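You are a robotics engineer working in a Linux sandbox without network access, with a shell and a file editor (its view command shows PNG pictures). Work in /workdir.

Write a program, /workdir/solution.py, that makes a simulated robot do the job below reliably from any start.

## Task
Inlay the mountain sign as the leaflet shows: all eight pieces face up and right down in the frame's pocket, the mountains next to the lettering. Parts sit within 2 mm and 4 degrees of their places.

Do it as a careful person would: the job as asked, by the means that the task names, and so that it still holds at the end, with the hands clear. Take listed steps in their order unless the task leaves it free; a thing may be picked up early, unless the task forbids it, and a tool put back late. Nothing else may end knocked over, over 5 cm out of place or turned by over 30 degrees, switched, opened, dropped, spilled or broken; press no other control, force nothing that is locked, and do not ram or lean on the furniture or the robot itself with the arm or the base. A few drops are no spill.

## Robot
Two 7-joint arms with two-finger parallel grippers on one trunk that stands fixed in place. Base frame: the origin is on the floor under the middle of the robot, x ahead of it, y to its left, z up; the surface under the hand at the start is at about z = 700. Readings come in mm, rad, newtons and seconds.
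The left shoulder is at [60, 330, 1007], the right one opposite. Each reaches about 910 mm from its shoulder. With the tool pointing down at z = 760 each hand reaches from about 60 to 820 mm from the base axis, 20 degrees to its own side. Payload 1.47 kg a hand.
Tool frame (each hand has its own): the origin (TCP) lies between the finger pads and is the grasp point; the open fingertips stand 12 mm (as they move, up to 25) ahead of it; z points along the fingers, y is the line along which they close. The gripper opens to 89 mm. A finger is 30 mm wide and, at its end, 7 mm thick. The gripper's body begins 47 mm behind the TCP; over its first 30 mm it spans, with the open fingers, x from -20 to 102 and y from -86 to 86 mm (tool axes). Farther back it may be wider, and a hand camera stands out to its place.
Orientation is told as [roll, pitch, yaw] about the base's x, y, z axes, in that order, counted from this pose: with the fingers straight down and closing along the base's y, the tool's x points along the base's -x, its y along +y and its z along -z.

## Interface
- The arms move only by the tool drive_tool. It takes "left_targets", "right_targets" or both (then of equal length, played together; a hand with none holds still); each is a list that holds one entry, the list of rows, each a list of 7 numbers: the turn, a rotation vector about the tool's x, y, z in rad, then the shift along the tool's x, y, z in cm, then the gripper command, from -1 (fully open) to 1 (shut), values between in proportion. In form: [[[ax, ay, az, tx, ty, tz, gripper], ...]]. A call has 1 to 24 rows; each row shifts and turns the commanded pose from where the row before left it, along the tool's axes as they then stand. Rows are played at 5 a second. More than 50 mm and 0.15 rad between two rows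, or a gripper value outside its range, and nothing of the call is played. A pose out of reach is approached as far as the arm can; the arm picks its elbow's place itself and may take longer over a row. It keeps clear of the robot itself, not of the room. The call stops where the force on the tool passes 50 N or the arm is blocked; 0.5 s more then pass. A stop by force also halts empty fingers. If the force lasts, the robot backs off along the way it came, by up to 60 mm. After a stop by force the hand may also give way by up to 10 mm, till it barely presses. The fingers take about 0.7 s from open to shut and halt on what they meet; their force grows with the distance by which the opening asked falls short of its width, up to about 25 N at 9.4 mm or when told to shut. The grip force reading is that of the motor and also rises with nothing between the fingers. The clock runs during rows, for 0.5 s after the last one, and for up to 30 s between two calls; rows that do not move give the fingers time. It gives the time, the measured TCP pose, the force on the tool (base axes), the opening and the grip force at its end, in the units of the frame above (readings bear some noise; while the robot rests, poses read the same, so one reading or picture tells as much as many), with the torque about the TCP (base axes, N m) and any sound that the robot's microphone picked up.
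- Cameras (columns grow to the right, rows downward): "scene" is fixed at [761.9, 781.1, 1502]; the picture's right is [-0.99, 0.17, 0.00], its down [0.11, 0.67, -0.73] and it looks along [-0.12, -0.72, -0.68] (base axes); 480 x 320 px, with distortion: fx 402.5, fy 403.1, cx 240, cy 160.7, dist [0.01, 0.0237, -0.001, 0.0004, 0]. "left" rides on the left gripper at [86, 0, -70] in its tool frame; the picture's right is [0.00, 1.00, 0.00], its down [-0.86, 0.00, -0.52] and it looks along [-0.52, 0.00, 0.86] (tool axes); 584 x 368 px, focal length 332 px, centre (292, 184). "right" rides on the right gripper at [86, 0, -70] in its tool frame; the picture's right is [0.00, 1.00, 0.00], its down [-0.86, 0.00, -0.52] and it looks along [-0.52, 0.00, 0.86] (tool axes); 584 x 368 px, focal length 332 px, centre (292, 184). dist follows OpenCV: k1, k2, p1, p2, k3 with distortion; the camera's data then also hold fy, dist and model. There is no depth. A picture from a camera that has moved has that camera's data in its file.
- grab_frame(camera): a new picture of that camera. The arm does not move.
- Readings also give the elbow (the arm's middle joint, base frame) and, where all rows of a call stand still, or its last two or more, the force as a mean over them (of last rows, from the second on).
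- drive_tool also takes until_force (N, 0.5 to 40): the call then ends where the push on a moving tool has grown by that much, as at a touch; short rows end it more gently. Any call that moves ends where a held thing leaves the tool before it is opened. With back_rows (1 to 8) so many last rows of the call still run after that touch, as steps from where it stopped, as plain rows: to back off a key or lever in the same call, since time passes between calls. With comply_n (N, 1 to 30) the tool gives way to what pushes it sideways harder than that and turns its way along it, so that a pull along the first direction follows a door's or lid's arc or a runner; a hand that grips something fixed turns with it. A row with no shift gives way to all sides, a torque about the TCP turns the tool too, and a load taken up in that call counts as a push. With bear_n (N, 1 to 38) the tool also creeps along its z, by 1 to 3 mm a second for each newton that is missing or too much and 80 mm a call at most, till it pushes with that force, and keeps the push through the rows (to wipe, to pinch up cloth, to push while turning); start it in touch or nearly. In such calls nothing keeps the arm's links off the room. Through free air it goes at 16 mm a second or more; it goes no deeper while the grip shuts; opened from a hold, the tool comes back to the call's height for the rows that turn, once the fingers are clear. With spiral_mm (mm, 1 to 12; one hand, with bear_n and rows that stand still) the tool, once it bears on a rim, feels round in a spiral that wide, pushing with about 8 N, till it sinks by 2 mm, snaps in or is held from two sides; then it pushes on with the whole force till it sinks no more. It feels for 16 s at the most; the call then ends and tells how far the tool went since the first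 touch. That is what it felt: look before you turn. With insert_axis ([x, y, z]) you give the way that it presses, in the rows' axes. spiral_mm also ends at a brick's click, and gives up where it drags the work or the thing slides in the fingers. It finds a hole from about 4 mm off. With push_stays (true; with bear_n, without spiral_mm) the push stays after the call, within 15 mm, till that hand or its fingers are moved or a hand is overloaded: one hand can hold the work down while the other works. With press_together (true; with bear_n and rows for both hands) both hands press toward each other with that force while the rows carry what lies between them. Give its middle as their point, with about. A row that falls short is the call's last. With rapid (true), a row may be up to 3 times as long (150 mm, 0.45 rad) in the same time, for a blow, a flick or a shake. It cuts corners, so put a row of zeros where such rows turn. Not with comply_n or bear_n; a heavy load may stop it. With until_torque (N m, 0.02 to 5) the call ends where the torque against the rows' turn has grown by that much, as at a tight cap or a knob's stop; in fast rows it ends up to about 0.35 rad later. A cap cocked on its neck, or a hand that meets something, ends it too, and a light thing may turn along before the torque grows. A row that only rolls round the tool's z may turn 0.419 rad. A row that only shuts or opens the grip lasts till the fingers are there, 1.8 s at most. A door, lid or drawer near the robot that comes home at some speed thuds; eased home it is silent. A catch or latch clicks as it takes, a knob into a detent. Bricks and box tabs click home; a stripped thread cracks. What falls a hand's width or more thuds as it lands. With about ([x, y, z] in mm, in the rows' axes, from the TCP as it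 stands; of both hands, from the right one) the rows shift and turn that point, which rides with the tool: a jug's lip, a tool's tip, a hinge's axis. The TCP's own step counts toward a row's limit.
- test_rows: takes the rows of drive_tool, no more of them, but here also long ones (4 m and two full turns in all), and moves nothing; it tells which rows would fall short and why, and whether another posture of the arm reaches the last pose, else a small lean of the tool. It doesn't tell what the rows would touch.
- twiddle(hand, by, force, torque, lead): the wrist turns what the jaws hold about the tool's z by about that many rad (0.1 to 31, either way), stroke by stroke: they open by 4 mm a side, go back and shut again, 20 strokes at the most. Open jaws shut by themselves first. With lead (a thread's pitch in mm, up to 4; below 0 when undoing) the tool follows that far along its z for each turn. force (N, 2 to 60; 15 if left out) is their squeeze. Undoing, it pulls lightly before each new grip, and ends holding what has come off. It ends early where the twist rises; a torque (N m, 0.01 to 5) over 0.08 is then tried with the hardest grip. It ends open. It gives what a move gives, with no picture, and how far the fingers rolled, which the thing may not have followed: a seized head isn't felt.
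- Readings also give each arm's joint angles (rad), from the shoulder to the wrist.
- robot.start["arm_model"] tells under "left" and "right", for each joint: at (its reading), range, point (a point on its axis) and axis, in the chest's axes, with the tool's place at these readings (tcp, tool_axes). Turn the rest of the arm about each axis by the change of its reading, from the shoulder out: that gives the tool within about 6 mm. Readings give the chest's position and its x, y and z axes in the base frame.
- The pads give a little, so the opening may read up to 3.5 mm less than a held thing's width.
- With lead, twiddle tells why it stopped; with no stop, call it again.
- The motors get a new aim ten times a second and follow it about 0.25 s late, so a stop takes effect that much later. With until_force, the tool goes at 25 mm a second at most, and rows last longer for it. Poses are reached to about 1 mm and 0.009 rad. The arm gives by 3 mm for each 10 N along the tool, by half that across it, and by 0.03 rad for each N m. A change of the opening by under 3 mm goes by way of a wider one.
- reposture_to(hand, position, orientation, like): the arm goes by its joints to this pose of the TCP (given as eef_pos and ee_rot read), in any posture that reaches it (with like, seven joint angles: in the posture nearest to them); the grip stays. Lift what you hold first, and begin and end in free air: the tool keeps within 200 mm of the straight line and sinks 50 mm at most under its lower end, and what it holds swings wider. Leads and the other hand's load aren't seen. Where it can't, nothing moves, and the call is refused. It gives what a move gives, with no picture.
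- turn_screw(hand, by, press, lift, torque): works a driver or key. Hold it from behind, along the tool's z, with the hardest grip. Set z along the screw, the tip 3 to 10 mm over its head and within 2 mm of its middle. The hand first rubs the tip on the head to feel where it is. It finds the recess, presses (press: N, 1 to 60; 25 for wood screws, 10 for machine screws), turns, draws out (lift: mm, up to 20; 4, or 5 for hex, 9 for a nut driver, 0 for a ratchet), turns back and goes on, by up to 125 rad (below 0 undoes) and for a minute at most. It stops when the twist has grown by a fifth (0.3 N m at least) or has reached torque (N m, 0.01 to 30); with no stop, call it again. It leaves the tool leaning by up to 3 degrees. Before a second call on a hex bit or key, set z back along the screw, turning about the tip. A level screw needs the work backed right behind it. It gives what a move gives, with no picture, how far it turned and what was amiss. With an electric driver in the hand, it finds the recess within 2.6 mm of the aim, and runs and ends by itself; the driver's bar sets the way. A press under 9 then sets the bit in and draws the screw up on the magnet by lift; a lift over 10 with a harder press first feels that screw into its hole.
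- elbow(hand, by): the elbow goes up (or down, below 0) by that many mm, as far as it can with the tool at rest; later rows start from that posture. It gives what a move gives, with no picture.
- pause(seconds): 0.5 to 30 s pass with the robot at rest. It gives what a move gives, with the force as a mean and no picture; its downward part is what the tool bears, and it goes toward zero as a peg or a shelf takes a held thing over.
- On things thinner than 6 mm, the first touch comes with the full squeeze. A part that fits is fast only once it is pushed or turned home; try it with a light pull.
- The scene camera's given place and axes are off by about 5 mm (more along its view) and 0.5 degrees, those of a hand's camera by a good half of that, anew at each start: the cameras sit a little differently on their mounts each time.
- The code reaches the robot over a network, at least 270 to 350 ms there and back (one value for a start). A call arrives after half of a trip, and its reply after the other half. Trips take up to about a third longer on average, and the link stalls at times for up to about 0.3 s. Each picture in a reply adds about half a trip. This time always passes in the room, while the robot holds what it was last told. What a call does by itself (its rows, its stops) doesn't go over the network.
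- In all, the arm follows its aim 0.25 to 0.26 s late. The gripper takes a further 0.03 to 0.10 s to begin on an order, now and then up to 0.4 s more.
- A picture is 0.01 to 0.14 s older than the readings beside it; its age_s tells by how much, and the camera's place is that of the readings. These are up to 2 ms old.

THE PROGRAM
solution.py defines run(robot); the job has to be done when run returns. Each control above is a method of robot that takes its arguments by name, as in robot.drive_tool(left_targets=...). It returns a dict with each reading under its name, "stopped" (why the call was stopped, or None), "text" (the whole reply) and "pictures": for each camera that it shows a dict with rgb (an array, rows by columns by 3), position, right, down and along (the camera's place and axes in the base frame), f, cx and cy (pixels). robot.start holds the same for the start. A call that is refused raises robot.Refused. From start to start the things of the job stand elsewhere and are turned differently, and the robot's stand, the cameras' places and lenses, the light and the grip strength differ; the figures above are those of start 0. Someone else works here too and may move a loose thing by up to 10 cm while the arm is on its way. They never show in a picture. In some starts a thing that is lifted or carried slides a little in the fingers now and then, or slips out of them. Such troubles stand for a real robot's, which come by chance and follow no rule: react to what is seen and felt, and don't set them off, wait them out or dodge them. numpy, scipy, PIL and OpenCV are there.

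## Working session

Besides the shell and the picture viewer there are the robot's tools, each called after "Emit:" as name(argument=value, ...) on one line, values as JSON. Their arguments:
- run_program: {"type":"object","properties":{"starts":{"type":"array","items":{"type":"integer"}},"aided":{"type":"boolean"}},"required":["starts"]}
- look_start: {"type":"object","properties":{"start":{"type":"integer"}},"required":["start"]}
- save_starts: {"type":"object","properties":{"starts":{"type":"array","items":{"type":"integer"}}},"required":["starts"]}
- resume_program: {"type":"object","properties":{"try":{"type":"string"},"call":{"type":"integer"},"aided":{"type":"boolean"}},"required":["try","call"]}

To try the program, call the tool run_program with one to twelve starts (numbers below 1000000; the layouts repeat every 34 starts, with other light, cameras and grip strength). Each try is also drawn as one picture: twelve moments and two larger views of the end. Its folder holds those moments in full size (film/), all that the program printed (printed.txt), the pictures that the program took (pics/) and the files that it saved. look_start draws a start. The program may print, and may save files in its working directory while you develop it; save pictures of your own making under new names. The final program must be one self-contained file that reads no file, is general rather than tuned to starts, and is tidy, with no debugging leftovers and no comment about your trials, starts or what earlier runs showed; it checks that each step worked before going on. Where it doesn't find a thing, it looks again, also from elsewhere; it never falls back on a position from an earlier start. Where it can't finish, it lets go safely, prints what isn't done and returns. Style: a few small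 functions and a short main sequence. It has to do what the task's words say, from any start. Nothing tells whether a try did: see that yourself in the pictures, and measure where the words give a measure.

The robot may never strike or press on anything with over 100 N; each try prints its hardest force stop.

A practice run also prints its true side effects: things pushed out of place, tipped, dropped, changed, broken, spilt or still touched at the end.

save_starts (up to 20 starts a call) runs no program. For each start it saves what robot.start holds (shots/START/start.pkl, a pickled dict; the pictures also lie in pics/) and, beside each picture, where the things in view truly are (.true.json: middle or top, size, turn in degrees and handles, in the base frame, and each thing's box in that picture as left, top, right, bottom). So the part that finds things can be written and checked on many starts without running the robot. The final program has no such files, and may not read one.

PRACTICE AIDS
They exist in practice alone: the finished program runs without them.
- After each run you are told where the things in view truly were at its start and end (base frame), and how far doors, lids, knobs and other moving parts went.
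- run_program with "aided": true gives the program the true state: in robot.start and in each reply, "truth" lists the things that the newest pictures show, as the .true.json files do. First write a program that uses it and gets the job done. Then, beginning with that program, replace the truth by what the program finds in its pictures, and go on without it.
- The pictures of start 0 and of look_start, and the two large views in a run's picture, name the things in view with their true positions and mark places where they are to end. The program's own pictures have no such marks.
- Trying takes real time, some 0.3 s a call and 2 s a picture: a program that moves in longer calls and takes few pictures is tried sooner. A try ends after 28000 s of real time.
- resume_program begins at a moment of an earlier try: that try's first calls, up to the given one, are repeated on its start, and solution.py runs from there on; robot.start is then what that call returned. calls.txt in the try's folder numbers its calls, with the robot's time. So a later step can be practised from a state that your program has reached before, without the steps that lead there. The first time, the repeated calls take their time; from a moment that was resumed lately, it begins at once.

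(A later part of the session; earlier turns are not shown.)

```bash
cd /workdir; cat src/e_job.py src/f_work.py
```

```text
# ---------------------------------------------------------------- looking round

def way_to(bench, arm, pose):
    if arm.load is None:
        return route(bench, arm, arm.pose, arm.roll, pose, arm.gap)
    load = apply(inverse(arm.load.grasp), arm.load.shell)
    return route(bench, arm, arm.pose, arm.roll, pose, arm.read("finger_gap"), load)


def travel(bench, arm, pose):
    arm.follow(way_to(bench, arm, pose))
    arm.raise_elbow()


def try_travel(bench, arm, pose):
    """Go to a pose if there is a way and the robot says that it gets through."""
    try:
        path = way_to(bench, arm, pose)
    except Trouble:
        return False
    if not arm.can_follow([path]):
        return False
    arm.follow(path)
    arm.raise_elbow()
    return True


def rise(bench, arm):
    if arm.pose[2, 3] < HIGH - 10:
        travel(bench, arm, raised(arm, arm.pose, HIGH))


def park(bench, arm):
    """Take a hand up and back to its shoulder, out of the other's way."""
    place = shift(arm.shoulder[0] + 250, arm.shoulder[1] * 1.05, HIGH + 10)
    poses = [place @ tool(azimuth) for azimuth in np.radians(np.arange(0, 360, 10))]
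    pose = min(filter(arm.reaches, poses), key=lambda p: abs(arm.posture(p)[1] - arm.roll))
    if arm.twisted:
        arm.drive(way_to(bench, arm, raised(arm, arm.pose, HIGH)))
        if arm.pose[2, 3] < HIGH - 40:
            raise Trouble(f"the {arm.side} arm does not come up")
        arm.unwind(pose)
    elif apart(arm.pose, place)[0] > 30:
        if not bench.surveyed:
            rise(bench, arm)
        travel(bench, arm, pose)


def use(bench, arm):
    if bench.active is not arm:
        park(bench, next(other for other in bench.arms if other is not arm))
        bench.active = arm
    arm.raise_elbow()
    if arm.twisted:
        park(bench, arm)
    if not bench.surveyed:
        rise(bench, arm)


def look_at(bench, arm, target, distance, **wishes):
    """Take a picture of a point from the first viewpoint that the arm gets to."""
    for pose in itertools.islice(viewpoints(bench, arm, target, distance, **wishes), 0, 30, 2):
        if try_travel(bench, arm, pose):
            return arm.look()
    raise Trouble("no viewpoint")


def nearest_arm(bench, point):
    return min(bench.arms, key=lambda arm: np.linalg.norm(point - arm.shoulder))


def find_frame(bench, views):
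    """Look for the frame in these views, then from high over the rest of the table."""
    sweep = iter([(550, 150), (550, -150), (550, 400), (700, 0), (400, 0), (550, -400)])
    spread = FLAT if bench.surveyed else LEVEL
    while True:
        found = [s for view in views for s in sightings(bench.frame, [view], bench.level, spread)]
        score, pose = max(found, key=lambda s: s[0], default=(0, None))
        log("frame", [round(s[0], 2) for s in found], pose)
        if score > 0.65:
            bench.frame.pose = pose
            return bench.refresh()
        spot = next(sweep, None)
        if spot is None:
            raise Trouble("the frame is not in sight")
        target = np.array([*spot, TABLE])
        use(bench, nearest_arm(bench, target))
        views = [look_at(bench, bench.active, target, 480, lowest=HIGH - 10)]


def circle(bench, arm, target, distance):
    """Three near pictures of a point from different sides."""
    arm.gap, side = SHUT, np.sign(arm.roll)
    return [look_at(bench, arm, target, distance * share, roll=side * roll, lean=lean)
            for roll, lean, share in ((0.9, -0.2, 1.0), (1.8, 0.15, 1.0), (2.5, -0.3, 1.1))]


def touch(bench, arm, point, above):
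    """Feel down onto a point with the shut fingertips. Returns how much higher they stop."""
    pose = touching(bench, arm, point)
    arm.gap = SHUT
    travel(bench, arm, shift(z=above) @ pose)
    arm.feel(shift(z=-9) @ pose, TOUCH, step=2.0)
    log("touched", arm.pose[2, 3] - pose[2, 3], arm.read("wrist_force"), arm.reading["stopped"])
    return arm.pose[2, 3] - pose[2, 3]


def calibrate(bench, arm, views=()):
    """Find how the camera sits on the hand, from near views of the frame and a touch on it."""
    frame, reaches = bench.frame, (16, 8, 4, 3, 2, 2)
    near = circle(bench, arm, apply(frame.pose, np.array([0, 0, RIM])), 240)
    views = [view.behind(bench.inlaid) for view in [*views, *near]]
    pose, support = fit(frame, frame.pose, views, FLAT if bench.surveyed else LEVEL, reaches, mount=True)
    log("mount", support, pose)
    if support < 0.6:
        arm.mount = arm.given_mount
        raise Trouble("the frame does not look the same from all sides")
    frame.pose = pose
    bench.refresh()
    if not bench.surveyed:
        height = touch(bench, arm, apply(pose, np.array([0, -64, RIM])), 20)
        arm.move(overhead(arm, arm.pose))
        if abs(height) > 5:
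            raise Trouble("the frame does not feel as high as it looks")
        frame.pose, support = fit(frame, shift(z=height) @ pose, views, FLAT, reaches, mount=True)
    log("calibrated", arm.side, support, inverse(arm.given_mount) @ arm.mount, frame.pose)
    arm.calibrated = True
    return near


def ready(bench, arm):
    use(bench, arm)
    if not arm.calibrated:
        calibrate(bench, arm)


def find_pieces(bench, views):
    """Give each loose piece that lies flat in view the best sighting that fits no other better."""
    loose = [piece for piece in bench.pieces if not piece.inlaid]
    found = [(score, piece, pose) for piece in loose
             for score, pose in sightings(piece, views, bench.level, FLAT)]
    seen = []
    for score, piece, pose in sorted(found, key=lambda f: -f[0]):
        taken = any(apart(pose, other.pose)[0] < 25 for other in seen + bench.inlaid)
        if score > 0.72 and piece not in seen and not taken:
            log("found", piece.name, score, pose)
            piece.pose = pose
            seen.append(piece)
    own = [apply(t.pose, t.skin) for t in [bench.frame, *seen]]
    bench.others = bench.others[cKDTree(np.concatenate(own)).query(bench.others)[0] > 15]
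    bench.ground += [t.pose[:2, 3] for t in [bench.frame, *seen]]
    bench.refresh()
    return seen


def note_obstacles(bench, scans, clouds):
    """Keep the stereo points that stand over the table, in company, and apart from the frame."""
    points = np.concatenate([apply(scan[0].camera, cloud) for scan, cloud in zip(scans, clouds)])
    points = points[(points[:, 2] > bench.level + 10) & (points[:, 2] < HIGH - 35)]
    points = points[np.unique(np.round(points / 4), axis=0, return_index=True)[1]]
    points = points[cKDTree(points).query_ball_point(points, 20, return_length=True) >= 12]
    bench.others = points[cKDTree(apply(bench.frame.pose, bench.frame.skin)).query(points)[0] > 15]
    bench.refresh()


def survey(bench):
    """Find the frame, the pieces and whatever else stands near them."""
    find_frame(bench, [arm.look() for arm in bench.arms])
    arm = nearest_arm(bench, bench.frame.pose[:3, 3])
    arm.gap = OPEN
    use(bench, arm)
    scans = [[arm.look() for step in sidesteps(arm, pose) if try_travel(bench, arm, step)]
             for pose in stations(bench, arm.look())]
    scans = [scan for scan in scans if len(scan) == 3]
    if len(scans) < 4:
        raise Trouble("too few viewpoints")
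    views = [scan[0] for scan in scans]
    arm.white = table_white(np.concatenate([view.rgb for view in views]))
    clouds = [stereo(scan[0], scan[1:]) for scan in scans]
    find_frame(bench, views)
    note_obstacles(bench, scans, clouds)
    near = calibrate(bench, arm, views)
    note_obstacles(bench, scans, clouds)
    find_pieces(bench, views + near)
    bench.surveyed = True


def seek(bench, piece):
    """Find the frame again, then a piece: where it was last, and else all round the frame."""
    bench.refresh()
    use(bench, bench.active)
    find_frame(bench, [look_at(bench, bench.active, bench.frame.pose[:3, 3], 380)])
    spots = [apply(bench.frame.pose, 210 * np.array([np.cos(angle), np.sin(angle), 0]))
             for angle in np.arange(6) * np.pi / 3 - np.pi / 2]
    spots.insert(0, (bench.frame.pose @ piece.slot)[:3, 3])
    for spot in spots if piece.pose is None else [piece.pose[:3, 3], *spots]:
        target = np.r_[spot[:2], bench.level + RIM]
        arm = next((arm for arm in (bench.active, *bench.arms)
                    if list(viewpoints(bench, arm, target, 300))), None)
        if arm is None:
            continue
        ready(bench, arm)
        views = circle(bench, arm, target, 280)
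        if piece in find_pieces(bench, views):
            return
        others = [t for t in [bench.frame, *bench.pieces] if t is not piece and t.pose is not None]
        pose, support = locate(piece, views, others, spot[:2], bench.level)
        log("located", piece.name, support, pose, None if pose is None else inverse(bench.frame.pose @ piece.slot) @ pose)
        if support > 0.7:
            piece.pose = pose
            return bench.refresh()
    raise Trouble(f"the {piece.name} is not in sight")


# ---------------------------------------------------------------- handling the pieces

# Offsets from each piece's slot along the frame's x and y: where it comes down beside its
# neighbours, where it enters the pocket after easing them aside, and where it is let go.
WAYS_IN = {False: [((1.5, 1.5), (1.2, 1.2), (-0.5, -0.6)),
                   ((2.5, 1.5), (-0.5, 1.5), (-0.5, -0.6)),
                   ((2.5, 1.5), (-0.7, 1.5), (-0.7, -0.6)),
                   ((3.0, 1.5), (-1.0, 1.5), (-0.5, -0.6))],
           True: [((-3.0, 1.5), (0.9, -0.7), (0.0, 0.0)),
                  ((2.5, 4.5), (0.3, -1.1), (0.0, 0.0)),
                  ((2.5, 4.5), (0.0, -1.1), (0.0, 0.0)),
                  ((3.5, 1.5), (-0.6, -0.6), (0.0, 0.0))]}
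HELD = np.array([1, 1, 0.2, 0.01, 0.003, 0.003])        # spreads of a piece that sits fast
SLID = np.array([10, 1, 6, 0.01, 0.3, 0.01])            # and of one that slides, in tool axes


def track(thing, pose, view, spread):
    """The pose of a thing that is where it is expected, or nearly so."""
    fits = [fit(thing, pose, [view], spread, (4, 3, 2))]
    if fits[0][1] < 0.8:
        fits.append(fit(thing, pose, [view], spread, (24, 12, 6, 4, 3, 2)))
    found, support = max(fits, key=lambda f: f[1] + 0.08 * (f is fits[0]))
    log("  track", thing.name, [f[1] for f in fits], inverse(pose) @ found)
    if support < 0.6:
        raise Trouble(f"the {thing.name} is not where it was")
    return found


def watch(arm):
    """See how the piece sits in the fingers. Returns the view."""
    view, piece = arm.look(), arm.load
    expected = view.hand @ inverse(piece.grasp)
    pose, support = fit(piece, expected, [view], HELD, (4, 3, 2))
    log("  watch", piece.name, support, inverse(expected) @ pose)
    if support < 0.75:
        slid, other = fit(piece, expected, [view], SLID, (24, 12, 6, 4, 3, 2), axes=piece.grasp)
        moved = np.abs(view.project(slid, piece.corners) - view.project(pose, piece.corners)).max()
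        log("  slid?", other, moved, inverse(expected) @ slid)
        if other > support + 0.15 and moved > 4:
            pose, support = slid, other
    if support < 0.35:
        raise Trouble(f"the {piece.name} sits badly in the fingers")
    piece.pose, piece.grasp = pose, inverse(pose) @ view.hand
    return view


def feasible(bench, piece, plan):
    """Whether there is a way through all poses of a plan, and the robot says that it gets through."""
    arm, take = plan.arm, piece.pose @ plan.grasp
    leave = (bench.frame.pose @ piece.slot if plan.goal is None else plan.goal) @ plan.grasp
    arrive = overhead(arm, leave) if plan.goal is None else hover(leave)
    try:
        come = route(bench, arm, arm.pose, arm.roll, hover(take), plan.gap)
        carry = route(bench, arm, hover(take), arm.posture(take)[1], arrive, plan.width,
                      apply(inverse(plan.grasp), piece.shell))
    except Trouble:
        return False
    return arm.can_follow([come, [take], [hover(take), *carry], [leave]])


def choose_plan(bench, piece):
    bench.refresh(without=piece)
    for plan in itertools.chain(direct_plans(bench, piece)[:6], fetch_plans(bench, piece)):
        bench.refresh()
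        ready(bench, plan.arm)
        bench.refresh(without=piece)
        log("PLAN", piece.name, plan.arm.side, plan.cost, plan.width, plan.gap, plan.grasp, plan.goal)
        if feasible(bench, piece, plan):
            return plan
    raise Trouble(f"no way to get hold of the {piece.name}")


def pick(bench, piece, plan):
    arm = plan.arm
    arm.gap = plan.gap
    travel(bench, arm, hover(piece.pose @ plan.grasp))
    if abs(piece.pose[2, 3] - bench.level) < 2 and slant(piece.pose) < 0.05:
        flat = shift(*piece.pose[:2, 3], bench.level) @ turn(z=heading(piece.pose))
        piece.pose = track(piece, flat, arm.look(), FLAT)
    pose = piece.pose @ plan.grasp
    if arm.feel(pose, TOUCH):
        arm.move(hover(pose))
        raise Trouble(f"the fingers met something beside the {piece.name}")
    arm.settle(pose)
    arm.grip(plan.width - 2)
    arm.grip(SHUT)
    piece.grasp = inverse(piece.pose) @ arm.pose
    log("gripped", arm.read("finger_gap"), plan.width, inverse(plan.grasp) @ piece.grasp, arm.read("wrist_force"))
    if not -5 < arm.read("finger_gap") - plan.width < 3 or arm.pose[2, 3] > pose[2, 3] + 1.5:
        arm.grip(plan.gap)
        arm.move(hover(pose))
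        raise Trouble(f"the fingers missed the {piece.name}")
    arm.load, piece.pressed = piece, False
    arm.move(hover(shift(z=4) @ pose), step=12)
    watch(arm)


def lay(bench, plan, place):
    """Set the held piece down on the table and let go of it."""
    arm, piece = plan.arm, plan.arm.load
    pose = place @ piece.grasp
    travel(bench, arm, hover(pose))
    if not arm.feel(shift(z=6) @ pose, TOUCH):
        arm.feel(shift(z=-4) @ pose, TOUCH, step=1.0)
    log("laid", inverse(place) @ arm.pose @ inverse(piece.grasp))
    if arm.pose[2, 3] > pose[2, 3] + 12:
        arm.move(hover(pose))
        bench.others = np.r_[bench.others, apply(place, piece.face[::5] * [1, 1, 0.6])]
        raise Trouble(f"something lies where the {piece.name} was to be laid")
    piece.pose = place
    arm.grip(plan.gap)
    arm.move(hover(arm.pose))


def put_aside(bench, plan):
    """Lay the held piece down wherever there is room."""
    piece = plan.arm.load
    bench.refresh(without=piece)
    place = resting_place(bench, piece, plan)
    if place is None:
        raise Trouble(f"no room to lay the {piece.name} down")
    lay(bench, plan, place)


def insert(bench, arm):
    """Start the held piece into its slot and let go of it there."""
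    def hand(offset, height):
        """The hand's pose with the piece's underside so high over the frame's face."""
        return bench.frame.pose @ shift(*offset, RIM - FLOOR + height) @ piece.slot @ piece.grasp

    def look():
        view = watch(arm).behind([piece, *bench.inlaid])
        bench.frame.pose = track(bench.frame, bench.frame.pose, view, SETTLED)
        bench.refresh(without=piece)

    def where():
        return inverse(hand((0, 0), 0) @ inverse(piece.grasp)) @ arm.pose @ inverse(piece.grasp), arm.lowest - face, arm.read("wrist_force"), bool(arm.reading["stopped"])

    piece = arm.load
    face = bench.level + FLOOR + piece.height       # as far as the fingertips can go down
    beside, first, rest = np.array(WAYS_IN[piece.sky][piece.strip])
    x, y = 1.2 * unit(first - beside)
    travel(bench, arm, overhead(arm, hand(beside, FLOOR - RIM)))
    for aim in first + [(0, 0), (x, y), (x - y, y + x), (x + y, y - x)]:
        look()
        arm.move(hand(beside, 20))
        arm.settle(hand(beside, 20))
        if not arm.feel(shift(z=-17) @ arm.pose, TOUCH, step=3.0):
            look()
            arm.feel(hand(aim, 2), 2 * TOUCH, step=1.5)
            arm.settle(hand(aim, 2))
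            log("aimed", *where())
            arm.feel(shift(z=face - 1.5 - arm.lowest) @ arm.pose, 1.5 * TOUCH, step=1.0)
        log("entered", *where())
        if arm.pose[2, 3] < hand(aim, -1)[2, 3]:
            step = hand(rest, 0)[:2, 3] - arm.pose[:2, 3]
            arm.feel(shift(*step, 1) @ arm.pose, TOUCH, step=1.0)
            log("rested", *where())
            piece.pose = bench.frame.pose @ piece.slot
            arm.grip(WIDTH + 7)
            return arm.move(shift(z=14) @ arm.pose)
        arm.move(shift(z=hand(aim, 22)[2, 3] - arm.pose[2, 3]) @ arm.pose)
    raise Trouble(f"the {piece.name} does not go into its slot")


def press(bench, arm, piece):
    """Push a piece home with the shut fingertips, and feel that it is right down."""
    spot, slot = np.array([0, 4 * piece.sky, piece.height]), bench.frame.pose @ piece.slot
    bench.refresh(without=piece)
    start, home = apply(piece.pose, spot), apply(slot, spot)
    height = touch(bench, arm, start, 16) + start[2] - home[2]
    if height > 1.5 and apart(piece.pose, slot)[0] > 1:
        slid = shift(*home[:2]) @ turn(z=heading(inverse(piece.pose) @ slot)) @ shift(*-start[:2])
        arm.drive(glide(arm.pose, slid @ arm.pose, step=1.0), rest=3, bear_n=TOUCH)
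        height = arm.lowest - home[2]
        log("slid", height, arm.read("wrist_force"))
    piece.pressed, piece.inlaid = True, abs(height) < 1.5
    arm.move(overhead(arm, arm.pose))
    if not piece.inlaid:
        raise Trouble(f"the {piece.name} is not right down")


def advance(bench, piece):
    """Inlay a piece, or first bring it to a place from where that can be done."""
    distance, angle = apart(piece.pose, bench.frame.pose @ piece.slot)
    if distance < (2.2 if piece.pressed else 9) and angle < 0.3:
        return press(bench, bench.active, piece)
    bench.plan = plan = choose_plan(bench, piece)
    pick(bench, piece, plan)
    if plan.goal is None:
        insert(bench, plan.arm)
        press(bench, plan.arm, piece)
    else:
        lay(bench, plan, plan.goal)
        if slant(plan.goal) > 0.05:
            seek(bench, piece)


def free_hand(bench):
    """Draw the working hand back, and lay down what it holds."""
    for arm in bench.arms:
        if arm.pose[2, 3] < bench.level + 90:
            arm.feel(raised(arm, arm.pose @ shift(z=-20), arm.pose[2, 3] + 30), 3 * TOUCH)
        if arm.load:
            put_aside(bench, bench.plan)


def recover(bench, piece):
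    free_hand(bench)
    seek(bench, piece)


def persist(robot, step, remedy, tries):
    """Call step until it returns without trouble, with the remedy in between."""
    for attempt in range(tries):
        try:
            if attempt:
                remedy()
            return step()
        except (Trouble, robot.Refused) as trouble:
            print(f"Looking again: {trouble}.")
    raise Trouble("too many tries")


def inlay(bench, piece):
    if piece.pose is None:
        raise Trouble(f"the {piece.name} has not been seen yet")
    for _ in range(5):
        if not piece.inlaid:
            advance(bench, piece)
    if not piece.inlaid:
        raise Trouble(f"the {piece.name} cannot be brought to a handy place")


def withdraw(bench):
    free_hand(bench)
    bench.refresh()
    if bench.active:
        park(bench, bench.active)


def run(robot):
    bench = Bench(robot)
    try:
        persist(robot, lambda: survey(bench), lambda: free_hand(bench), 3)
        for piece in bench.pieces:
            persist(robot, lambda: inlay(bench, piece), lambda: recover(bench, piece), 7)
    except Trouble as trouble:
        print(f"Giving up: {trouble}.")
    try:
        persist(robot, lambda: withdraw(bench), lambda: None, 3)
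    except Trouble:
        print("Not done: the hand could not be drawn back.")
    for piece in bench.pieces:
        if not piece.inlaid:
            print(f"Not done: the {piece.name} is not inlaid.")
```

```bash
cd /workdir; cat dev/logpatch.py dev/off.py dev/t10.py dev/t11.py dev/clouds.py dev/t8.py dev/world.py
```

```text
import pickle as _pk
np.set_printoptions(precision=2,suppress=True,linewidth=200)
def _fmt(x):
    if isinstance(x,str): return x[:70]
    if isinstance(x,np.ndarray) and x.shape==(4,4):
        r=rotvec(x)
        if abs(x[2,2])>.5 and x[2,2]>0: return f"<{x[0,3]:.1f} {x[1,3]:.1f} {x[2,3]:.1f} yaw {np.degrees(heading(x)):.1f} tilt {np.degrees(x[2,0]):.1f},{np.degrees(x[2,1]):.1f}>"
        return f"<{x[0,3]:.1f} {x[1,3]:.1f} {x[2,3]:.1f} az {np.degrees(np.arctan2(-x[1,0],-x[0,0])):.1f} z {x[0,2]:.2f},{x[1,2]:.2f}>"
    if isinstance(x,(float,np.floating)): return f"{x:.2f}"
    if isinstance(x,(list,tuple)): return '['+' '.join(map(_fmt,x))+']'
    return str(x)
_S={'n':0,'clock':0,'views':[]}
def log(*a): print(f"[{_S['n']} {_S['clock']:.0f}s]",*map(_fmt,a))
class _Proxy:
    def __init__(s,r): s._r=r; s.start=r.start; s.Refused=r.Refused
    def __getattr__(s,k):
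        f=getattr(s._r,k)
        def g(**kw):
            _S['n']+=1; r=f(**kw); _S['clock']=r.get('clock',_S['clock'])
            if k=='test_rows' and 'short' in r['text']: print('  test:',r['text'][:300])
            if r.get('stopped') and 'as much as was asked' not in r['stopped']: print('  STOP',r['stopped'][:200])
            return r
        return g
_look=Arm.look
def _look2(self):
    pic=self.robot.grab_frame(camera=self.side)["pictures"][self.side]
    _S['views'].append(dict(n=_S['n'],side=self.side,pic={k:v for k,v in pic.items() if k!='rgb'},jpg=cv2.imencode('.png',pic['rgb'])[1],given=self.given_mount,mount=self.mount,white=self.white,gap=self.read("finger_gap")))
    return View(self,pic)
Arm.look=_look2
_follow=Arm.follow
def _follow2(self,poses):
    try: _follow(self,poses)
    finally:
        if len(poses)>6:
            s,r,_,_=self.posture(self.pose)
            log('  at',self.side,self.pose,f'stretch {s:.0f} roll {r:.2f}/{self.roll:.2f}')
Arm.follow=_follow2
_track=track
def track(thing,pose,view,*a,**k):
    r=None
    try:
        r=_track(thing,pose,view,*a,**k); return r
    finally: _S.setdefault('tracks',[]).append((len(_S['views'])-1,thing.name,pose,r))
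_watch=watch
def watch(arm):
    piece=arm.load; g=piece.grasp; ok=False
    try:
        v=_watch(arm); ok=True; return v
    finally: _S.setdefault('tracks',[]).append((len(_S['views'])-1,piece.name,arm.pose@inverse(g),piece.pose if ok else None))
_run=run
_Bench=Bench
class Bench(_Bench):
    def __init__(s,r): _Bench.__init__(s,r); _S['bench']=s
def run(robot):
    try: _run(_Proxy(robot))
    finally:
        b=_S.get('bench')
        _pk.dump(dict(views=_S['views'],others=b.others,tracks=_S.get('tracks'),poses=[t.pose for t in [b.frame,*b.pieces]],ground=b.ground),open('dbg.pkl','wb'))
import sys,time,pickle,json,glob; sys.path.insert(0,'/workdir/dev')
from truth import *
exec(''.join(open(f).read() for f in sorted(glob.glob('/workdir/src/[a-f]_*.py'))))
exec(open('/workdir/dev/draw.py').read())
np.set_printoptions(precision=2,suppress=True,linewidth=200)
def log(*a): print(*a)
class R:
    def __init__(s,i): s.start=load(i)
def dbg(run,start=None):
    d=pickle.load(open(f'/workdir/runs/{run}/dbg.pkl','rb'))
    i=int(run.split('start')[-1])
    b=Bench(R(i%34 if i%34<24 else 0))
    V=[]
    for v in d['views']:
        a=b.arms[v['side']=='right']; a.given_mount=v['given']; a.mount=v['mount']; a.white=v['white']
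    for v in d['views']:
        a=b.arms[v['side']=='right']
        a.reading=dict(a.reading); a.reading[a.side+'_finger_gap']=v.get('gap',0)
        V.append(View(a,dict(v['pic'],rgb=cv2.imdecode(v['jpg'],1)))); V[-1].n=v['n']
    for t,p in zip([b.frame,*b.pieces],d['poses']): t.pose=p
    b.others=d.get('others',np.zeros((0,3))); b.ground=d['ground']; b.refresh()
    return b,V,d
def montage(ims,cols=2):
    ims=list(ims)
    while len(ims)%cols: ims.append(np.zeros_like(ims[0]))
    return np.vstack([np.hstack(ims[k:k+cols]) for k in range(0,len(ims),cols)])
def save(name,im): cv2.imwrite('/workdir/dev/'+name,np.ascontiguousarray(im[...,::-1]))
def topmap(b,extra=()):
    s=1.4; im=np.full((1120,1120,3),255,np.uint8)
    def px(p): return (int((400-p[1])*s),int((1100-p[0])*s))
    for g in range(-400,1200,100):
        cv2.line(im,px((g,-500)),px((g,500)),(230,230,230)); cv2.line(im,px((0,g)),px((1200,g)),(230,230,230))
        cv2.putText(im,str(g),px((g,395)),0,.4,(0,0,0)); cv2.putText(im,str(g),px((310,g)),0,.4,(0,0,0))
    P=b.points[np.argsort(b.points[:,2])]
    for p in P:
        c=cv2.applyColorMap(np.uint8([[np.clip(np.sqrt(max(0,p[2]-700)/280)*255,0,255)]]),cv2.COLORMAP_JET)[0,0][::-1]
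        cv2.circle(im,px(p),1,tuple(map(int,c)),-1)
    for t in [b.frame,*b.pieces]:
        if t.pose is not None: cv2.polylines(im,[np.array([px(p) for p in apply(t.pose,at_height(t.outline,0))])],True,(0,0,0))
    for poly,c in extra: cv2.polylines(im,[np.array([px(p) for p in poly])],True,c)
    return im
def scatter(P,xr,yr,s=2.5,C=None,polys=()):
    im=np.full((int((yr[1]-yr[0])*s),int((xr[1]-xr[0])*s),3),255,np.uint8)
    px=lambda p:(int((p[0]-xr[0])*s),int((yr[1]-p[1])*s))
    for g in range(-2000,2000,20):
        c=(200,200,200) if g%100==0 else (238,238,238)
        cv2.line(im,px((g,yr[0])),px((g,yr[1])),c); cv2.line(im,px((xr[0],g)),px((xr[1],g)),c)
        if g%100==0: cv2.putText(im,str(g),px((g,yr[0]+2)),0,.4,(0,0,0)); cv2.putText(im,str(g),px((xr[0],g)),0,.4,(0,0,0))
    for k,p in enumerate(P): cv2.circle(im,px(p),1,(0,0,200) if C is None else tuple(map(int,C[k])),-1)
    for poly,c in polys: cv2.polylines(im,[np.array([px(p) for p in poly])],True,c)
    return im
exec(open('/workdir/dev/clouds.py').read().split("if __name__")[0])
from scipy.sparse.csgraph import connected_components
def edge_dist(view):
    grey = 330 * np.sqrt(view.rgb.mean(2) / float(view.arm.white.mean()))
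    im=cv2.GaussianBlur(grey, (0, 0), 0.8) - cv2.GaussianBlur(grey, (0, 0), 30)
    e=cv2.Canny((128 + im / 2).clip(0, 255).astype(np.uint8), 10, 15, L2gradient=True)
    return cv2.distanceTransform(255-e,cv2.DIST_L2,3)
ims=[]
for r in sys.argv[1:]:
    b,V,d,S,C=scans_of(r)
    P=np.concatenate([apply(s[0].camera,c) for s,c in zip(S,C)]); src=np.concatenate([np.full(len(c),k) for k,c in enumerate(C)])
    k=(P[:,2]>710)&(P[:,2]<995); P,src=P[k],src[k]
    k=np.unique(np.round(P/4),axis=0,return_index=True)[1]; P,src=P[k],src[k]
    k=cKDTree(P).query_ball_point(P,20,return_length=True)>=12; P,src=P[k],src[k]
    yes=np.zeros(len(P)); n=np.zeros(len(P))
    for j,s in enumerate(S):
        v=s[0]; pix=v.project(np.eye(4),P); ok=v.shows(pix,5)&(src!=j)&(apply(inverse(v.camera),P)[:,2]>80)
        n+=ok; yes+=ok&(sample(edge_dist(v),pix)<3)
    t=cKDTree(P); nb=t.query_ball_point(P,15)
    Y=np.array([yes[i].sum() for i in nb]); N=np.array([n[i].sum() for i in nb]); M=np.array([len(i) for i in nb])
    frac=(Y+1)/(N+1)
    lab=connected_components(t.sparse_distance_matrix(t,25))[1]
    print(r)
    for l in np.unique(lab):
        q=lab==l
        if P[q,2].min()>760 and np.hypot(*(P[q].mean(0)-b.frame.pose[:3,3])[:2])<380: print('  ',q.sum(),P[q].mean(0).round(),'zmin',P[q,2].min().round(),'scans',np.bincount(src[q],minlength=7),'views',n[q].mean().round(1),'frac',(yes[q].sum()/max(1,n[q].sum())).round(2),'gap',cKDTree(P[~q]).query(P[q])[0].min().round())
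    col=np.where((frac<.5)[:,None],[255,0,0],np.where((N/M<1)[:,None],[0,160,0],[0,0,220]))
    ims.append(scatter(P,(300,1000),(-400,400),.85,col))
save('a.png',montage(ims,3))
# replay every locate of some runs
exec(open('/workdir/dev/off.py').read())
exec(open('/workdir/dev/logpatch.py').read().split("_S=")[0])
import re
def log(*a): print(*map(_fmt,a))
def wire(v,items,s=2):
    im=cv2.resize(v.rgb.astype(np.uint8),None,fx=s,fy=s,interpolation=cv2.INTER_CUBIC)
    for t,pp,c in items:
        for j,(a_,b_,_,_) in enumerate(t.edges):
            q=(v.project(pp,np.array([a_,b_]))+.5)*s-.5
            cv2.line(im,tuple((q[0]*8).astype(int)),tuple((q[1]*8).astype(int)),c if j%3==0 else (0,255,255),1,cv2.LINE_AA,3)
    c=(v.project(items[0][1],items[0][0].corners).mean(0)*s).astype(int)
    return window(im,c-150,(300,300))
def parse(txt):
    m=re.search(r'<(\S+) (\S+) (\S+) yaw (\S+)',txt); x,y,z,a=map(float,m.groups()); return shift(x,y,z)@turn(z=np.radians(a))
def cases(run,only=None):
    b,V,d=dbg(run); th={t.name:t for t in b.pieces}
    for p in b.pieces: p.pose=None
    cur=None
    for line in open(f'/workdir/runs/{run}/printed.txt'):
        m=re.match(r'\[(\d+) \d+s\] (\w+) (.*)',line)
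        if not m: continue
        n,kind,rest=int(m[1]),m[2],m[3]
        if kind in('frame','calibrated') and '<' in rest: b.frame.pose=parse(rest[rest.rindex('<'):])
        name=next((k for k in th if rest.startswith(k)),None)
        if kind=='PLAN': cur=th[name]
        if kind=='found' and not (only and n in only and th[name] is cur): th[name].pose=parse(rest)
        if (kind=='located' and not only) or (only and n in only and kind in('found','located') and th[name] is cur):
            piece=th[name]
            for j,p in enumerate(b.pieces): p.inlaid=j<b.pieces.index(piece)
            b.refresh()
            k=max(k for k,v in enumerate(V) if v.n<=n); views=V[k-2:k+1]
            views[0].arm.mount=d['views'][k]['mount']
            spot=np.mean([v.point_at(v.centre,720) for v in views],axis=0)[:2]
            yield b,piece,views,spot,n,line
if __name__=='__main__':
    ims=[]
    for spec in sys.argv[2:]:
        run,_,only=spec.partition(':')
        for b,piece,views,spot,n,line in cases(run,[int(x) for x in only.split(',')] if only else None):
            print(run,line[:130].strip())
            rel=Relief([t for t in [b.frame,*b.pieces] if t is not piece and t.pose is not None],b.level)
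            t=time.time(); sc,sup,pose=locate(piece,[v.among(rel) for v in views],spot,b.level,[b.frame.pose@piece.slot])
            print('  t',round(time.time()-t,1),flush=True)
            ims+=[wire(v,[(piece,pose,(255,255,0))]) for v in views]
    save(sys.argv[1],montage(ims,6))
exec(open('/workdir/dev/off.py').read())
import os
def scans_of(run):
    b,V,d=dbg(run)
    # survey scans: triples after the first three looks
    W=[v for v in V[3:] if v.hand[2,3]>960][:21]
    S=[]; k=0
    while k+2<len(W):
        if all(abs(apart(W[k].hand,W[k+j].hand)[0]-65)<6 and apart(W[k].hand,W[k+j].hand)[1]<.05 for j in (1,2)): S.append(W[k:k+3]); k+=3
        else: k+=1
    f=f'/workdir/dev/cl_{run}.pkl'
    if not os.path.exists(f): pickle.dump([stereo(s[0],s[1:]) for s in S],open(f,'wb'))
    return b,V,d,S,pickle.load(open(f,'rb'))
if __name__=='__main__':
    for r in sys.argv[1:]:
        b,V,d,S,C=scans_of(r); print(r,len(S),[len(c) for c in C],flush=True)
exec(open('/workdir/dev/world.py').read())
# dry run of the planner through all pieces
def az(p): return round(np.degrees(np.arctan2(-p[1,0],-p[0,0])))
for i in map(int,sys.argv[1:]):
    b=world(i); out=[]; t0=time.time()
    for n,piece in zip(NAMES,b.pieces):
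        for rep in range(3):
            b.refresh(without=piece); plan=None; t=time.time(); skipped=0
            for p in itertools.chain(direct_plans(b,piece)[:6],fetch_plans(b,piece)):
                arm=p.arm; take=piece.pose@p.grasp
                leave=(b.frame.pose@piece.slot if p.goal is None else p.goal)@p.grasp
                arrive=overhead(arm,leave) if p.goal is None else hover(leave)
                try:
                    s=shift(*b.frame.pose[:2,3],800)@tool(-.6)
                    come=route(b,arm,s,arm.posture(s)[1],hover(take),p.gap)
                    carry=route(b,arm,hover(take),arm.posture(take)[1],arrive,p.width,apply(inverse(p.grasp),piece.shell))
                except Trouble: skipped+=1; continue
                plan=p; break
            if plan is None: out.append(f'{n}:NONE'); break
            b.active=arm; free=room_to_grasp(b,plan,piece.pose)[0]
            lean=round(np.degrees(np.arccos(-take[2,2]))); top=max(q[2,3] for q in carry)
            out.append(f"{n}{arm.side[0].upper()}{'' if plan.goal is None else '*w%d'%plan.width}"+(f' l{lean}' if lean else '')+(f' f{free:.0f}' if free<5 else '')+(f' z{top:.0f}' if top>830 else '')+(f' skip{skipped}' if skipped else '')+(f' {time.time()-t:.0f}s' if time.time()-t>4 else ''))
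            if plan.goal is None: break
            piece.pose=plan.goal
        piece.inlaid=True
    print(i,' | '.join(out),flush=True)
# synthetic benches for the known layouts, using the real stereo cloud of start 17
exec(open('/workdir/dev/off.py').read())
NAMES=['M1','M2','M3','M4','S1','S2','S3','S4']
_b17,_V17,_=dbg('009_start17')
_cloud=np.concatenate([apply(_V17[3*k].camera,stereo(_V17[3*k],_V17[3*k+1:3*k+3])) for k in range(4)]) if not glob.glob('/workdir/dev/cloud17.npy') else np.load('/workdir/dev/cloud17.npy')
np.save('/workdir/dev/cloud17.npy',_cloud)
def true_pose(t,x,y,yaw):
    c=(t.outline.min(0)+t.outline.max(0))/2
    return shift(x,y,700)@turn(z=yaw)@shift(*-c)
def stand(i):
    T,T0=truth(i),truth(17)
    if i in (8,10,21):
        l={8:(573,581),10:(573,631),21:(373,581)}[i]
        return shift(*l)@turn(z=np.pi/4)@shift(-816,-147)
    d=np.mean([np.subtract(T[n][:2],T0[n][:2]) for n in T],axis=0)
    known={0:(745,147),2:(780,112),3:(780,182),6:(780,112),12:(780,112),13:(816,147),14:(745,147),15:(745,147),17:(816,147),18:(816,218),19:(745,147),23:(710,182)}
    if i in known: return shift(known[i][0]-816,known[i][1]-147)
    d=d+[8,-4]
    a,b=np.round((d[0]+d[1])/70.7),np.round((d[0]-d[1])/70.7)
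    return shift(35.36*(a+b),35.36*(a-b))
def world(i,gap=20):
    b=Bench(R(i)); T=truth(i)
    b.frame.pose=true_pose(b.frame,*T['F'])
    for n,p in zip(NAMES,b.pieces): p.pose=true_pose(p,*T[n])
    P=_cloud[_cloud[:,2]>710]
    T17=truth(17)
    own=np.concatenate([apply(true_pose(t,*T17[n]),t.skin) for n,t in zip(['F']+NAMES,[b.frame]+b.pieces)])
    P=P[cKDTree(own).query(P)[0]>15]
    P=P[np.unique(np.round(P/5),axis=0,return_index=True)[1]]
    L=shift(849.3,-42.8,700)@turn(z=np.radians(-45))      # leaflet axes: side edge at y=42
    loc=apply(inverse(L),P); board=(loc[:,1]>10)&(loc[:,0]>-75)&(loc[:,0]<115)&((loc[:,2]>60)|(loc[:,1]>30))
    S=stand(i); m=apply(inverse(S@L)@b.pieces[3].pose,b.pieces[3].corners)
    natural=42-m[:,1].max()
    loc[board,1]+=gap-natural if gap is not None and (natural<gap or gap<0) else 0
    b.natural=natural; b.m4=m.mean(0); b.L=S@L
    b.others=apply(S@L,loc)
    b.ground=[t.pose[:2,3] for t in [b.frame,*b.pieces]]
    for a in b.arms: a.calibrated=True
    b.active=nearest_arm(b,b.frame.pose[:3,3])
    b.refresh()
    return b
```

```bash
cd /workdir; python3 dev/t10.py 015_start17 015_start5 015_start0 015_start22 015_start2 015_start4 2>&1 | tail -60; grep -n "frame \[" runs/015_start{17,22,2,5,4}/printed.txt | cut -c1-170
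```

```text
015_start17
   1 [ 549. -450.  815.] zmin 815.0 scans [0 0 0 0 1 0 0] views 1.0 frac 1.0 gap 40.0
   13 [ 648. -165.  943.] zmin 939.0 scans [13  0  0  0  0  0  0] views 3.0 frac 0.33 gap 166.0
015_start5
   22 [493. -41. 979.] zmin 978.0 scans [ 0  0 22  0  0  0  0] views 3.3 frac 0.67 gap 156.0
   11 [ 637. -117.  951.] zmin 949.0 scans [ 0  0 11  0  0  0  0] views 2.9 frac 0.31 gap 131.0
015_start0
   8 [909. -20. 965.] zmin 964.0 scans [8 0 0 0 0 0 0] views 1.0 frac 1.0 gap 29.0
   2 [921.  -9. 818.] zmin 816.0 scans [0 0 0 0 2 0 0] views 1.0 frac 1.0 gap 68.0
015_start22
   26 [ 660. -290.  776.] zmin 768.0 scans [26  0  0  0  0  0  0] views 3.2 frac 0.99 gap 41.0
015_start2
   52 [948. -52. 812.] zmin 767.0 scans [ 0  0  0 18 20  0 14] views 2.0 frac 1.0 gap 48.0
015_start4
   48 [926.  37. 896.] zmin 881.0 scans [ 0  0  0  0 43  0  5] views 2.0 frac 1.0 gap 31.0
runs/015_start17/printed.txt:1:[2 0s] frame [0.48 0.00 0.00 0.95 0.00 0.00] <643.5 -107.7 701.4 yaw -133.1 tilt -0.0,0.0>
runs/015_start17/printed.txt:10:[72 90s] frame [0.86 0.00 0.00 0.83 0.00 0.00 0.95 0.00 0.00 0.77 0.00 0.00 0.00 0.00 0.80 0.00] <643.1 -116.1 701.9 yaw -133.1 tilt -0.0,
runs/015_start17/printed.txt:34:[99 193s]   track frame [0.99] <-0.0 -0.1 -0.0 yaw -0.0 tilt -0.0,-0.0>
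runs/015_start17/printed.txt:36:[105 201s]   track frame [0.96] <0.1 0.2 0.0 yaw -0.1 tilt 0.0,0.0>
runs/015_start17/printed.txt:49:[124 236s]   track frame [1.00] <-0.0 -0.4 0.1 yaw 0.1 tilt 0.0,-0.0>
runs/015_start17/printed.txt:51:[128 242s]   track frame [0.98] <-0.0 -0.1 0.1 yaw -0.0 tilt 0.0,0.0>
runs/015_start17/printed.txt:66:[147 276s]   track frame [0.99] <0.0 0.3 -0.0 yaw 0.0 tilt 0.0,-0.0>
runs/015_start17/printed.txt:68:[152 283s]   track frame [0.94] <0.1 0.0 0.0 yaw 0.0 tilt -0.0,-0.0>
runs/015_start17/printed.txt:90:[188 359s]   track frame [1.00] <-0.0 0.0 -0.0 yaw -0.0 tilt 0.0,-0.0>
runs/015_start17/printed.txt:92:[191 364s]   track frame [0.81] <0.1 0.2 0.0 yaw 0.0 tilt -0.0,0.0>
runs/015_start17/printed.txt:113:[226 432s]   track frame [0.98] <-0.1 -0.7 -0.0 yaw -0.0 tilt -0.0,0.0>
runs/015_start17/printed.txt:116:[231 439s]   track frame [1.00] <0.2 0.4 0.0 yaw 0.0 tilt 0.0,0.0>
runs/015_start17/printed.txt:147:[279 538s]   track frame [1.00] <1.5 0.6 -0.0 yaw 0.1 tilt 0.0,-0.0>
runs/015_start17/printed.txt:150:[284 545s]   track frame [1.00] <-0.0 0.0 -0.0 yaw 0.0 tilt 0.0,-0.0>
runs/015_start17/printed.txt:158:[297 570s] frame [0.80 0.00] <645.7 -112.2 699.6 yaw -133.0 tilt -0.0,-0.0>
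runs/015_start17/printed.txt:175:[318 612s]   track frame [0.95] <-1.3 -1.2 0.0 yaw -0.2 tilt -0.0,0.0>
runs/015_start17/printed.txt:177:[322 618s]   track frame [0.96] <0.3 0.2 0.1 yaw 0.1 tilt -0.0,0.0>
runs/015_start17/printed.txt:183:[334 641s] frame [0.83 0.19 0.00] <643.3 -109.1 699.7 yaw -133.4 tilt -0.0,-0.0>
runs/015_start17/printed.txt:192:[358 687s] frame [0.79 0.00 0.00 0.00] <643.3 -110.4 699.7 yaw -133.3 tilt 0.0,0.0>
runs/015_start17/printed.txt:200:[370 714s] frame [0.61 0.48 0.00 0.00] <643.2 -110.2 699.7 yaw -133.3 tilt 0.0,-0.0>
runs/015_start17/printed.txt:202:[374 722s] frame [] None
runs/015_start17/printed.txt:204:[378 728s] frame [0.65 0.00 0.00 0.00 0.00 0.00] <643.4 -110.7 699.7 yaw -133.1 tilt 0.0,0.0>
runs/015_start17/printed.txt:212:[390 753s] frame [0.76 0.00 0.00 0.00 0.00 0.00] <643.2 -110.1 699.7 yaw -133.1 tilt 0.0,0.0>
runs/015_start17/printed.txt:220:[402 778s] frame [0.76 0.00 0.00 0.00 0.00 0.00] <643.4 -110.0 699.7 yaw -133.2 tilt 0.0,-0.0>
runs/015_start22/printed.txt:1:[2 0s] frame [0.83 0.00 0.00 0.88 0.00 0.00] <654.2 -29.3 697.3 yaw -135.4 tilt 0.0,-0.0>
runs/015_start22/printed.txt:10:[71 88s] frame [0.89 0.00 0.00 0.00 0.82 0.00 0.00 0.86 0.00 0.00 0.40 0.00 0.00 0.83 0.00 0.00] <655.9 -31.8 696.7 yaw -135.7 tilt 0.0,-0
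runs/015_start22/printed.txt:36:[97 166s] frame [0.96 0.00 0.00] <653.2 -32.4 699.3 yaw -135.3 tilt 0.0,-0.0>
runs/015_start22/printed.txt:54:[117 210s] frame [0.94 0.00 0.00] <653.4 -32.5 699.3 yaw -135.4 tilt 0.0,-0.0>
runs/015_start22/printed.txt:72:[145 276s] frame [0.93 0.00 0.00 0.00] <652.5 -31.3 699.3 yaw -135.3 tilt 0.0,-0.0>
runs/015_start22/printed.txt:89:[165 317s]   track frame [0.95] <0.6 1.1 0.0 yaw -0.1 tilt 0.0,0.0>
runs/015_start22/printed.txt:91:[168 322s]   track frame [0.94] <-0.1 0.2 0.0 yaw -0.1 tilt 0.0,0.0>
runs/015_start22/printed.txt:110:[197 376s]   track frame [1.00] <0.3 -0.4 0.0 yaw -0.0 tilt 0.0,-0.0>
runs/015_start22/printed.txt:112:[201 382s]   track frame [1.00] <0.0 -0.2 0.0 yaw 0.1 tilt -0.0,0.0>
runs/015_start22/printed.txt:125:[223 422s] frame [0.92 0.00 0.00] <656.0 -28.7 699.4 yaw -135.6 tilt 0.0,0.0>
runs/015_start22/printed.txt:141:[244 461s]   track frame [1.00] <0.8 -0.9 0.1 yaw -0.1 tilt -0.0,0.0>
runs/015_start22/printed.txt:143:[248 467s]   track frame [1.00] <-0.1 0.2 0.0 yaw 0.1 tilt -0.0,-0.0>
runs/015_start22/printed.txt:156:[269 507s] frame [0.85 0.00 0.00 0.00 0.00 0.00] <655.9 -27.7 699.5 yaw -135.9 tilt -0.0,-0.0>
runs/015_start22/printed.txt:178:[304 579s]   track frame [1.00] <-0.4 -0.1 0.0 yaw -0.0 tilt -0.0,-0.0>
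runs/015_start22/printed.txt:180:[309 586s]   track frame [0.96] <-0.0 0.4 -0.0 yaw 0.2 tilt -0.0,0.0>
runs/015_start22/printed.txt:195:[333 630s]   track frame [1.00] <-1.9 -0.4 0.0 yaw -0.6 tilt -0.0,0.0>
runs/015_start22/printed.txt:198:[337 636s]   track frame [0.98] <-0.2 0.2 0.0 yaw 0.1 tilt 0.0,0.0>
runs/015_start22/printed.txt:211:[357 676s]   track frame [0.98] <0.3 -1.5 0.0 yaw 0.3 tilt 0.0,-0.0>
runs/015_start22/printed.txt:215:[363 688s] frame [0.88 0.00 0.00] <657.5 -25.9 699.5 yaw -136.1 tilt -0.0,0.0>
runs/015_start22/printed.txt:225:[379 723s] frame [0.79 0.43 0.00] <657.3 -26.3 699.5 yaw -136.0 tilt -0.0,-0.0>
runs/015_start22/printed.txt:232:[391 748s] frame [0.83 0.35 0.00] <657.3 -26.0 699.5 yaw -136.0 tilt -0.0,0.0>
runs/015_start22/printed.txt:239:[403 774s] frame [0.84 0.00 0.00] <657.3 -25.9 699.5 yaw -136.0 tilt -0.0,0.0>
runs/015_start22/printed.txt:246:[415 803s] frame [0.85 0.00 0.00] <657.2 -25.9 699.5 yaw -136.0 tilt -0.0,0.0>
runs/015_start22/printed.txt:253:[427 828s] frame [0.84 0.00 0.00] <657.4 -25.9 699.5 yaw -136.0 tilt -0.0,0.0>
runs/015_start2/printed.txt:1:[2 0s] frame [0.92 0.00 0.00] <613.6 -158.6 700.6 yaw -134.9 tilt 0.0,0.0>
runs/015_start2/printed.txt:10:[70 88s] frame [0.72 0.00 0.00 0.72 0.00 0.00 0.84 0.00 0.00 0.00 0.00 0.00 0.89 0.00 0.00 0.00 0.00 0.00] <615.8 -159.2 700.8 yaw -135.0 t
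runs/015_start2/printed.txt:33:[97 163s] frame [0.88 0.00 0.00] <615.7 -158.1 699.3 yaw -134.9 tilt 0.0,-0.0>
runs/015_start2/printed.txt:51:[119 210s]   track frame [0.90] <0.0 1.2 -0.0 yaw -0.0 tilt -0.0,-0.0>
runs/015_start2/printed.txt:54:[123 217s]   track frame [0.95] <0.1 0.0 0.0 yaw -0.0 tilt 0.0,0.0>
runs/015_start2/printed.txt:69:[146 257s] frame [0.87 0.00 0.00] <615.9 -158.7 699.3 yaw -135.0 tilt -0.0,-0.0>
runs/015_start2/printed.txt:85:[169 308s] frame [0.91 0.00 0.00] <616.3 -158.5 699.3 yaw -134.9 tilt 0.0,-0.0>
runs/015_start2/printed.txt:96:[181 336s] frame [0.94 0.00 0.00] <616.2 -158.4 699.3 yaw -134.9 tilt 0.0,-0.0>
runs/015_start2/printed.txt:107:[193 362s] frame [0.94 0.27 0.00 0.00 0.00 0.00] <616.4 -158.5 699.3 yaw -134.9 tilt 0.0,-0.0>
runs/015_start2/printed.txt:118:[205 391s] frame [0.94 0.24 0.00 0.00 0.00 0.00] <616.2 -158.5 699.3 yaw -134.9 tilt 0.0,-0.0>
runs/015_start2/printed.txt:129:[217 421s] frame [0.94 0.00 0.00 0.00 0.00 0.00] <616.3 -158.5 699.3 yaw -134.9 tilt 0.0,-0.0>
runs/015_start5/printed.txt:1:[2 0s] frame [0.86 0.00 0.00 0.93 0.00 0.00] <617.9 -7.9 699.1 yaw -145.0 tilt 0.0,-0.0>
runs/015_start5/printed.txt:9:[70 86s] frame [0.95 0.00 0.00 0.24 0.00 0.00 0.00 0.00 0.00 0.00 0.00 0.00 0.00 0.00 0.81 0.00 0.00 0.00 0.00 0.00 0.00 0.00] <618.4 -7.8 6
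runs/015_start5/printed.txt:24:[85 143s] frame [0.93 0.00 0.00] <615.6 -7.7 699.3 yaw -144.9 tilt 0.0,0.0>
runs/015_start5/printed.txt:40:[103 192s] frame [0.96 0.00 0.00] <616.0 -8.1 699.3 yaw -145.1 tilt -0.0,-0.0>
runs/015_start4/printed.txt:1:[2 0s] frame [0.85 0.00 0.00 0.96 0.00 0.00] <647.7 -95.1 701.9 yaw -150.6 tilt -0.0,0.0>
runs/015_start4/printed.txt:10:[75 92s] frame [0.71 0.44 0.00 0.00 0.92 0.00 0.00 0.65 0.00 0.00 0.00 0.00 0.00 0.00 0.00 0.00 0.82 0.00 0.00 0.00 0.00 0.00] <645.0 -102.
runs/015_start4/printed.txt:32:[103 174s] frame [0.95 0.00 0.00] <643.4 -97.2 699.4 yaw -150.6 tilt 0.0,0.0>
runs/015_start4/printed.txt:49:[123 212s]   track frame [0.98] <-0.0 -0.2 0.1 yaw -0.0 tilt 0.0,0.0>
runs/015_start4/printed.txt:52:[127 218s]   track frame [0.62 0.62] <0.1 0.0 0.0 yaw -0.0 tilt 0.0,0.0>
runs/015_start4/printed.txt:71:[161 283s]   track frame [1.00] <0.5 -0.6 0.1 yaw -0.0 tilt 0.0,-0.0>
runs/015_start4/printed.txt:74:[165 289s]   track frame [0.92] <-0.0 0.2 0.1 yaw 0.1 tilt 0.0,0.0>
runs/015_start4/printed.txt:77:[169 294s]   track frame [0.96] <0.0 -0.1 -0.1 yaw -0.1 tilt -0.0,0.0>
runs/015_start4/printed.txt:80:[173 300s]   track frame [0.96] <-0.1 -0.0 0.0 yaw 0.0 tilt 0.0,0.0>
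runs/015_start4/printed.txt:86:[188 328s] frame [0.96 0.00 0.00] <643.7 -97.5 699.7 yaw -150.7 tilt -0.0,-0.0>
runs/015_start4/printed.txt:102:[208 368s]   track frame [1.00] <-0.6 -0.5 -0.0 yaw -0.0 tilt 0.0,0.0>
runs/015_start4/printed.txt:105:[213 375s]   track frame [0.98] <-0.1 -0.2 0.0 yaw 0.0 tilt 0.0,0.0>
runs/015_start4/printed.txt:108:[217 381s]   track frame [0.98] <0.0 0.2 0.0 yaw 0.0 tilt 0.0,0.0>
runs/015_start4/printed.txt:111:[221 386s]   track frame [0.97] <0.0 -0.1 0.0 yaw 0.0 tilt 0.0,0.0>
runs/015_start4/printed.txt:118:[233 410s] frame [0.96 0.00 0.00] <643.7 -97.5 699.7 yaw -150.7 tilt -0.0,0.0>
runs/015_start4/printed.txt:136:[257 457s]   track frame [0.99] <-0.7 -0.2 0.0 yaw -0.0 tilt 0.0,0.0>
runs/015_start4/printed.txt:139:[264 466s]   track frame [1.00] <-0.5 0.1 -0.1 yaw -0.0 tilt -0.0,0.0>
runs/015_start4/printed.txt:142:[268 471s]   track frame [1.00] <0.2 -0.1 -0.0 yaw -0.1 tilt -0.0,-0.0>
runs/015_start4/printed.txt:145:[272 476s]   track frame [1.00] <0.2 0.1 0.0 yaw 0.1 tilt 0.0,0.0>
runs/015_start4/printed.txt:152:[285 505s] frame [0.94 0.00 0.00] <644.1 -97.4 699.7 yaw -150.7 tilt 0.0,0.0>
runs/015_start4/printed.txt:171:[308 551s]   track frame [0.99] <0.5 -1.4 0.1 yaw 0.1 tilt 0.0,0.0>
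runs/015_start4/printed.txt:173:[312 557s]   track frame [0.93] <-0.1 0.3 -0.0 yaw 0.1 tilt 0.0,0.0>
runs/015_start4/printed.txt:186:[331 593s]   track frame [0.99] <-0.2 -0.1 0.0 yaw -0.1 tilt 0.0,-0.0>
runs/015_start4/printed.txt:188:[334 598s]   track frame [0.97] <0.4 0.2 0.0 yaw -0.0 tilt 0.0,0.0>
runs/015_start4/printed.txt:212:[373 675s]   track frame [0.96] <-0.1 0.2 -0.1 yaw -0.0 tilt 0.0,-0.0>
runs/015_start4/printed.txt:214:[377 681s]   track frame [0.90] <-0.3 0.2 -0.0 yaw -0.0 tilt 0.0,-0.0>
runs/015_start4/printed.txt:227:[400 722s]   track frame [0.96] <0.1 -0.5 0.0 yaw -0.1 tilt 0.0,0.0>
runs/015_start4/printed.txt:230:[403 727s]   track frame [0.97] <0.2 -0.2 0.0 yaw 0.1 tilt -0.0,0.0>
runs/015_start4/printed.txt:255:[444 818s]   track frame [1.00] <-0.1 -0.0 0.0 yaw 0.0 tilt 0.0,0.0>
runs/015_start4/printed.txt:257:[448 824s]   track frame [1.00] <-0.1 -0.1 0.1 yaw -0.0 tilt 0.0,0.0>
runs/015_start4/printed.txt:279:[488 904s]   track frame [0.98] <-0.2 -1.6 0.0 yaw 0.1 tilt -0.0,0.0>
runs/015_start4/printed.txt:282:[493 911s]   track frame [1.00] <-0.1 -0.5 -0.0 yaw -0.1 tilt 0.0,-0.0>
runs/015_start4/printed.txt:297:[515 949s]   track frame [0.92] <0.7 -1.3 -0.0 yaw -0.5 tilt -0.0,-0.0>
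runs/015_start4/printed.txt:299:[520 956s]   track frame [1.00] <-0.2 -0.0 -0.0 yaw 0.1 tilt 0.0,0.0>
```

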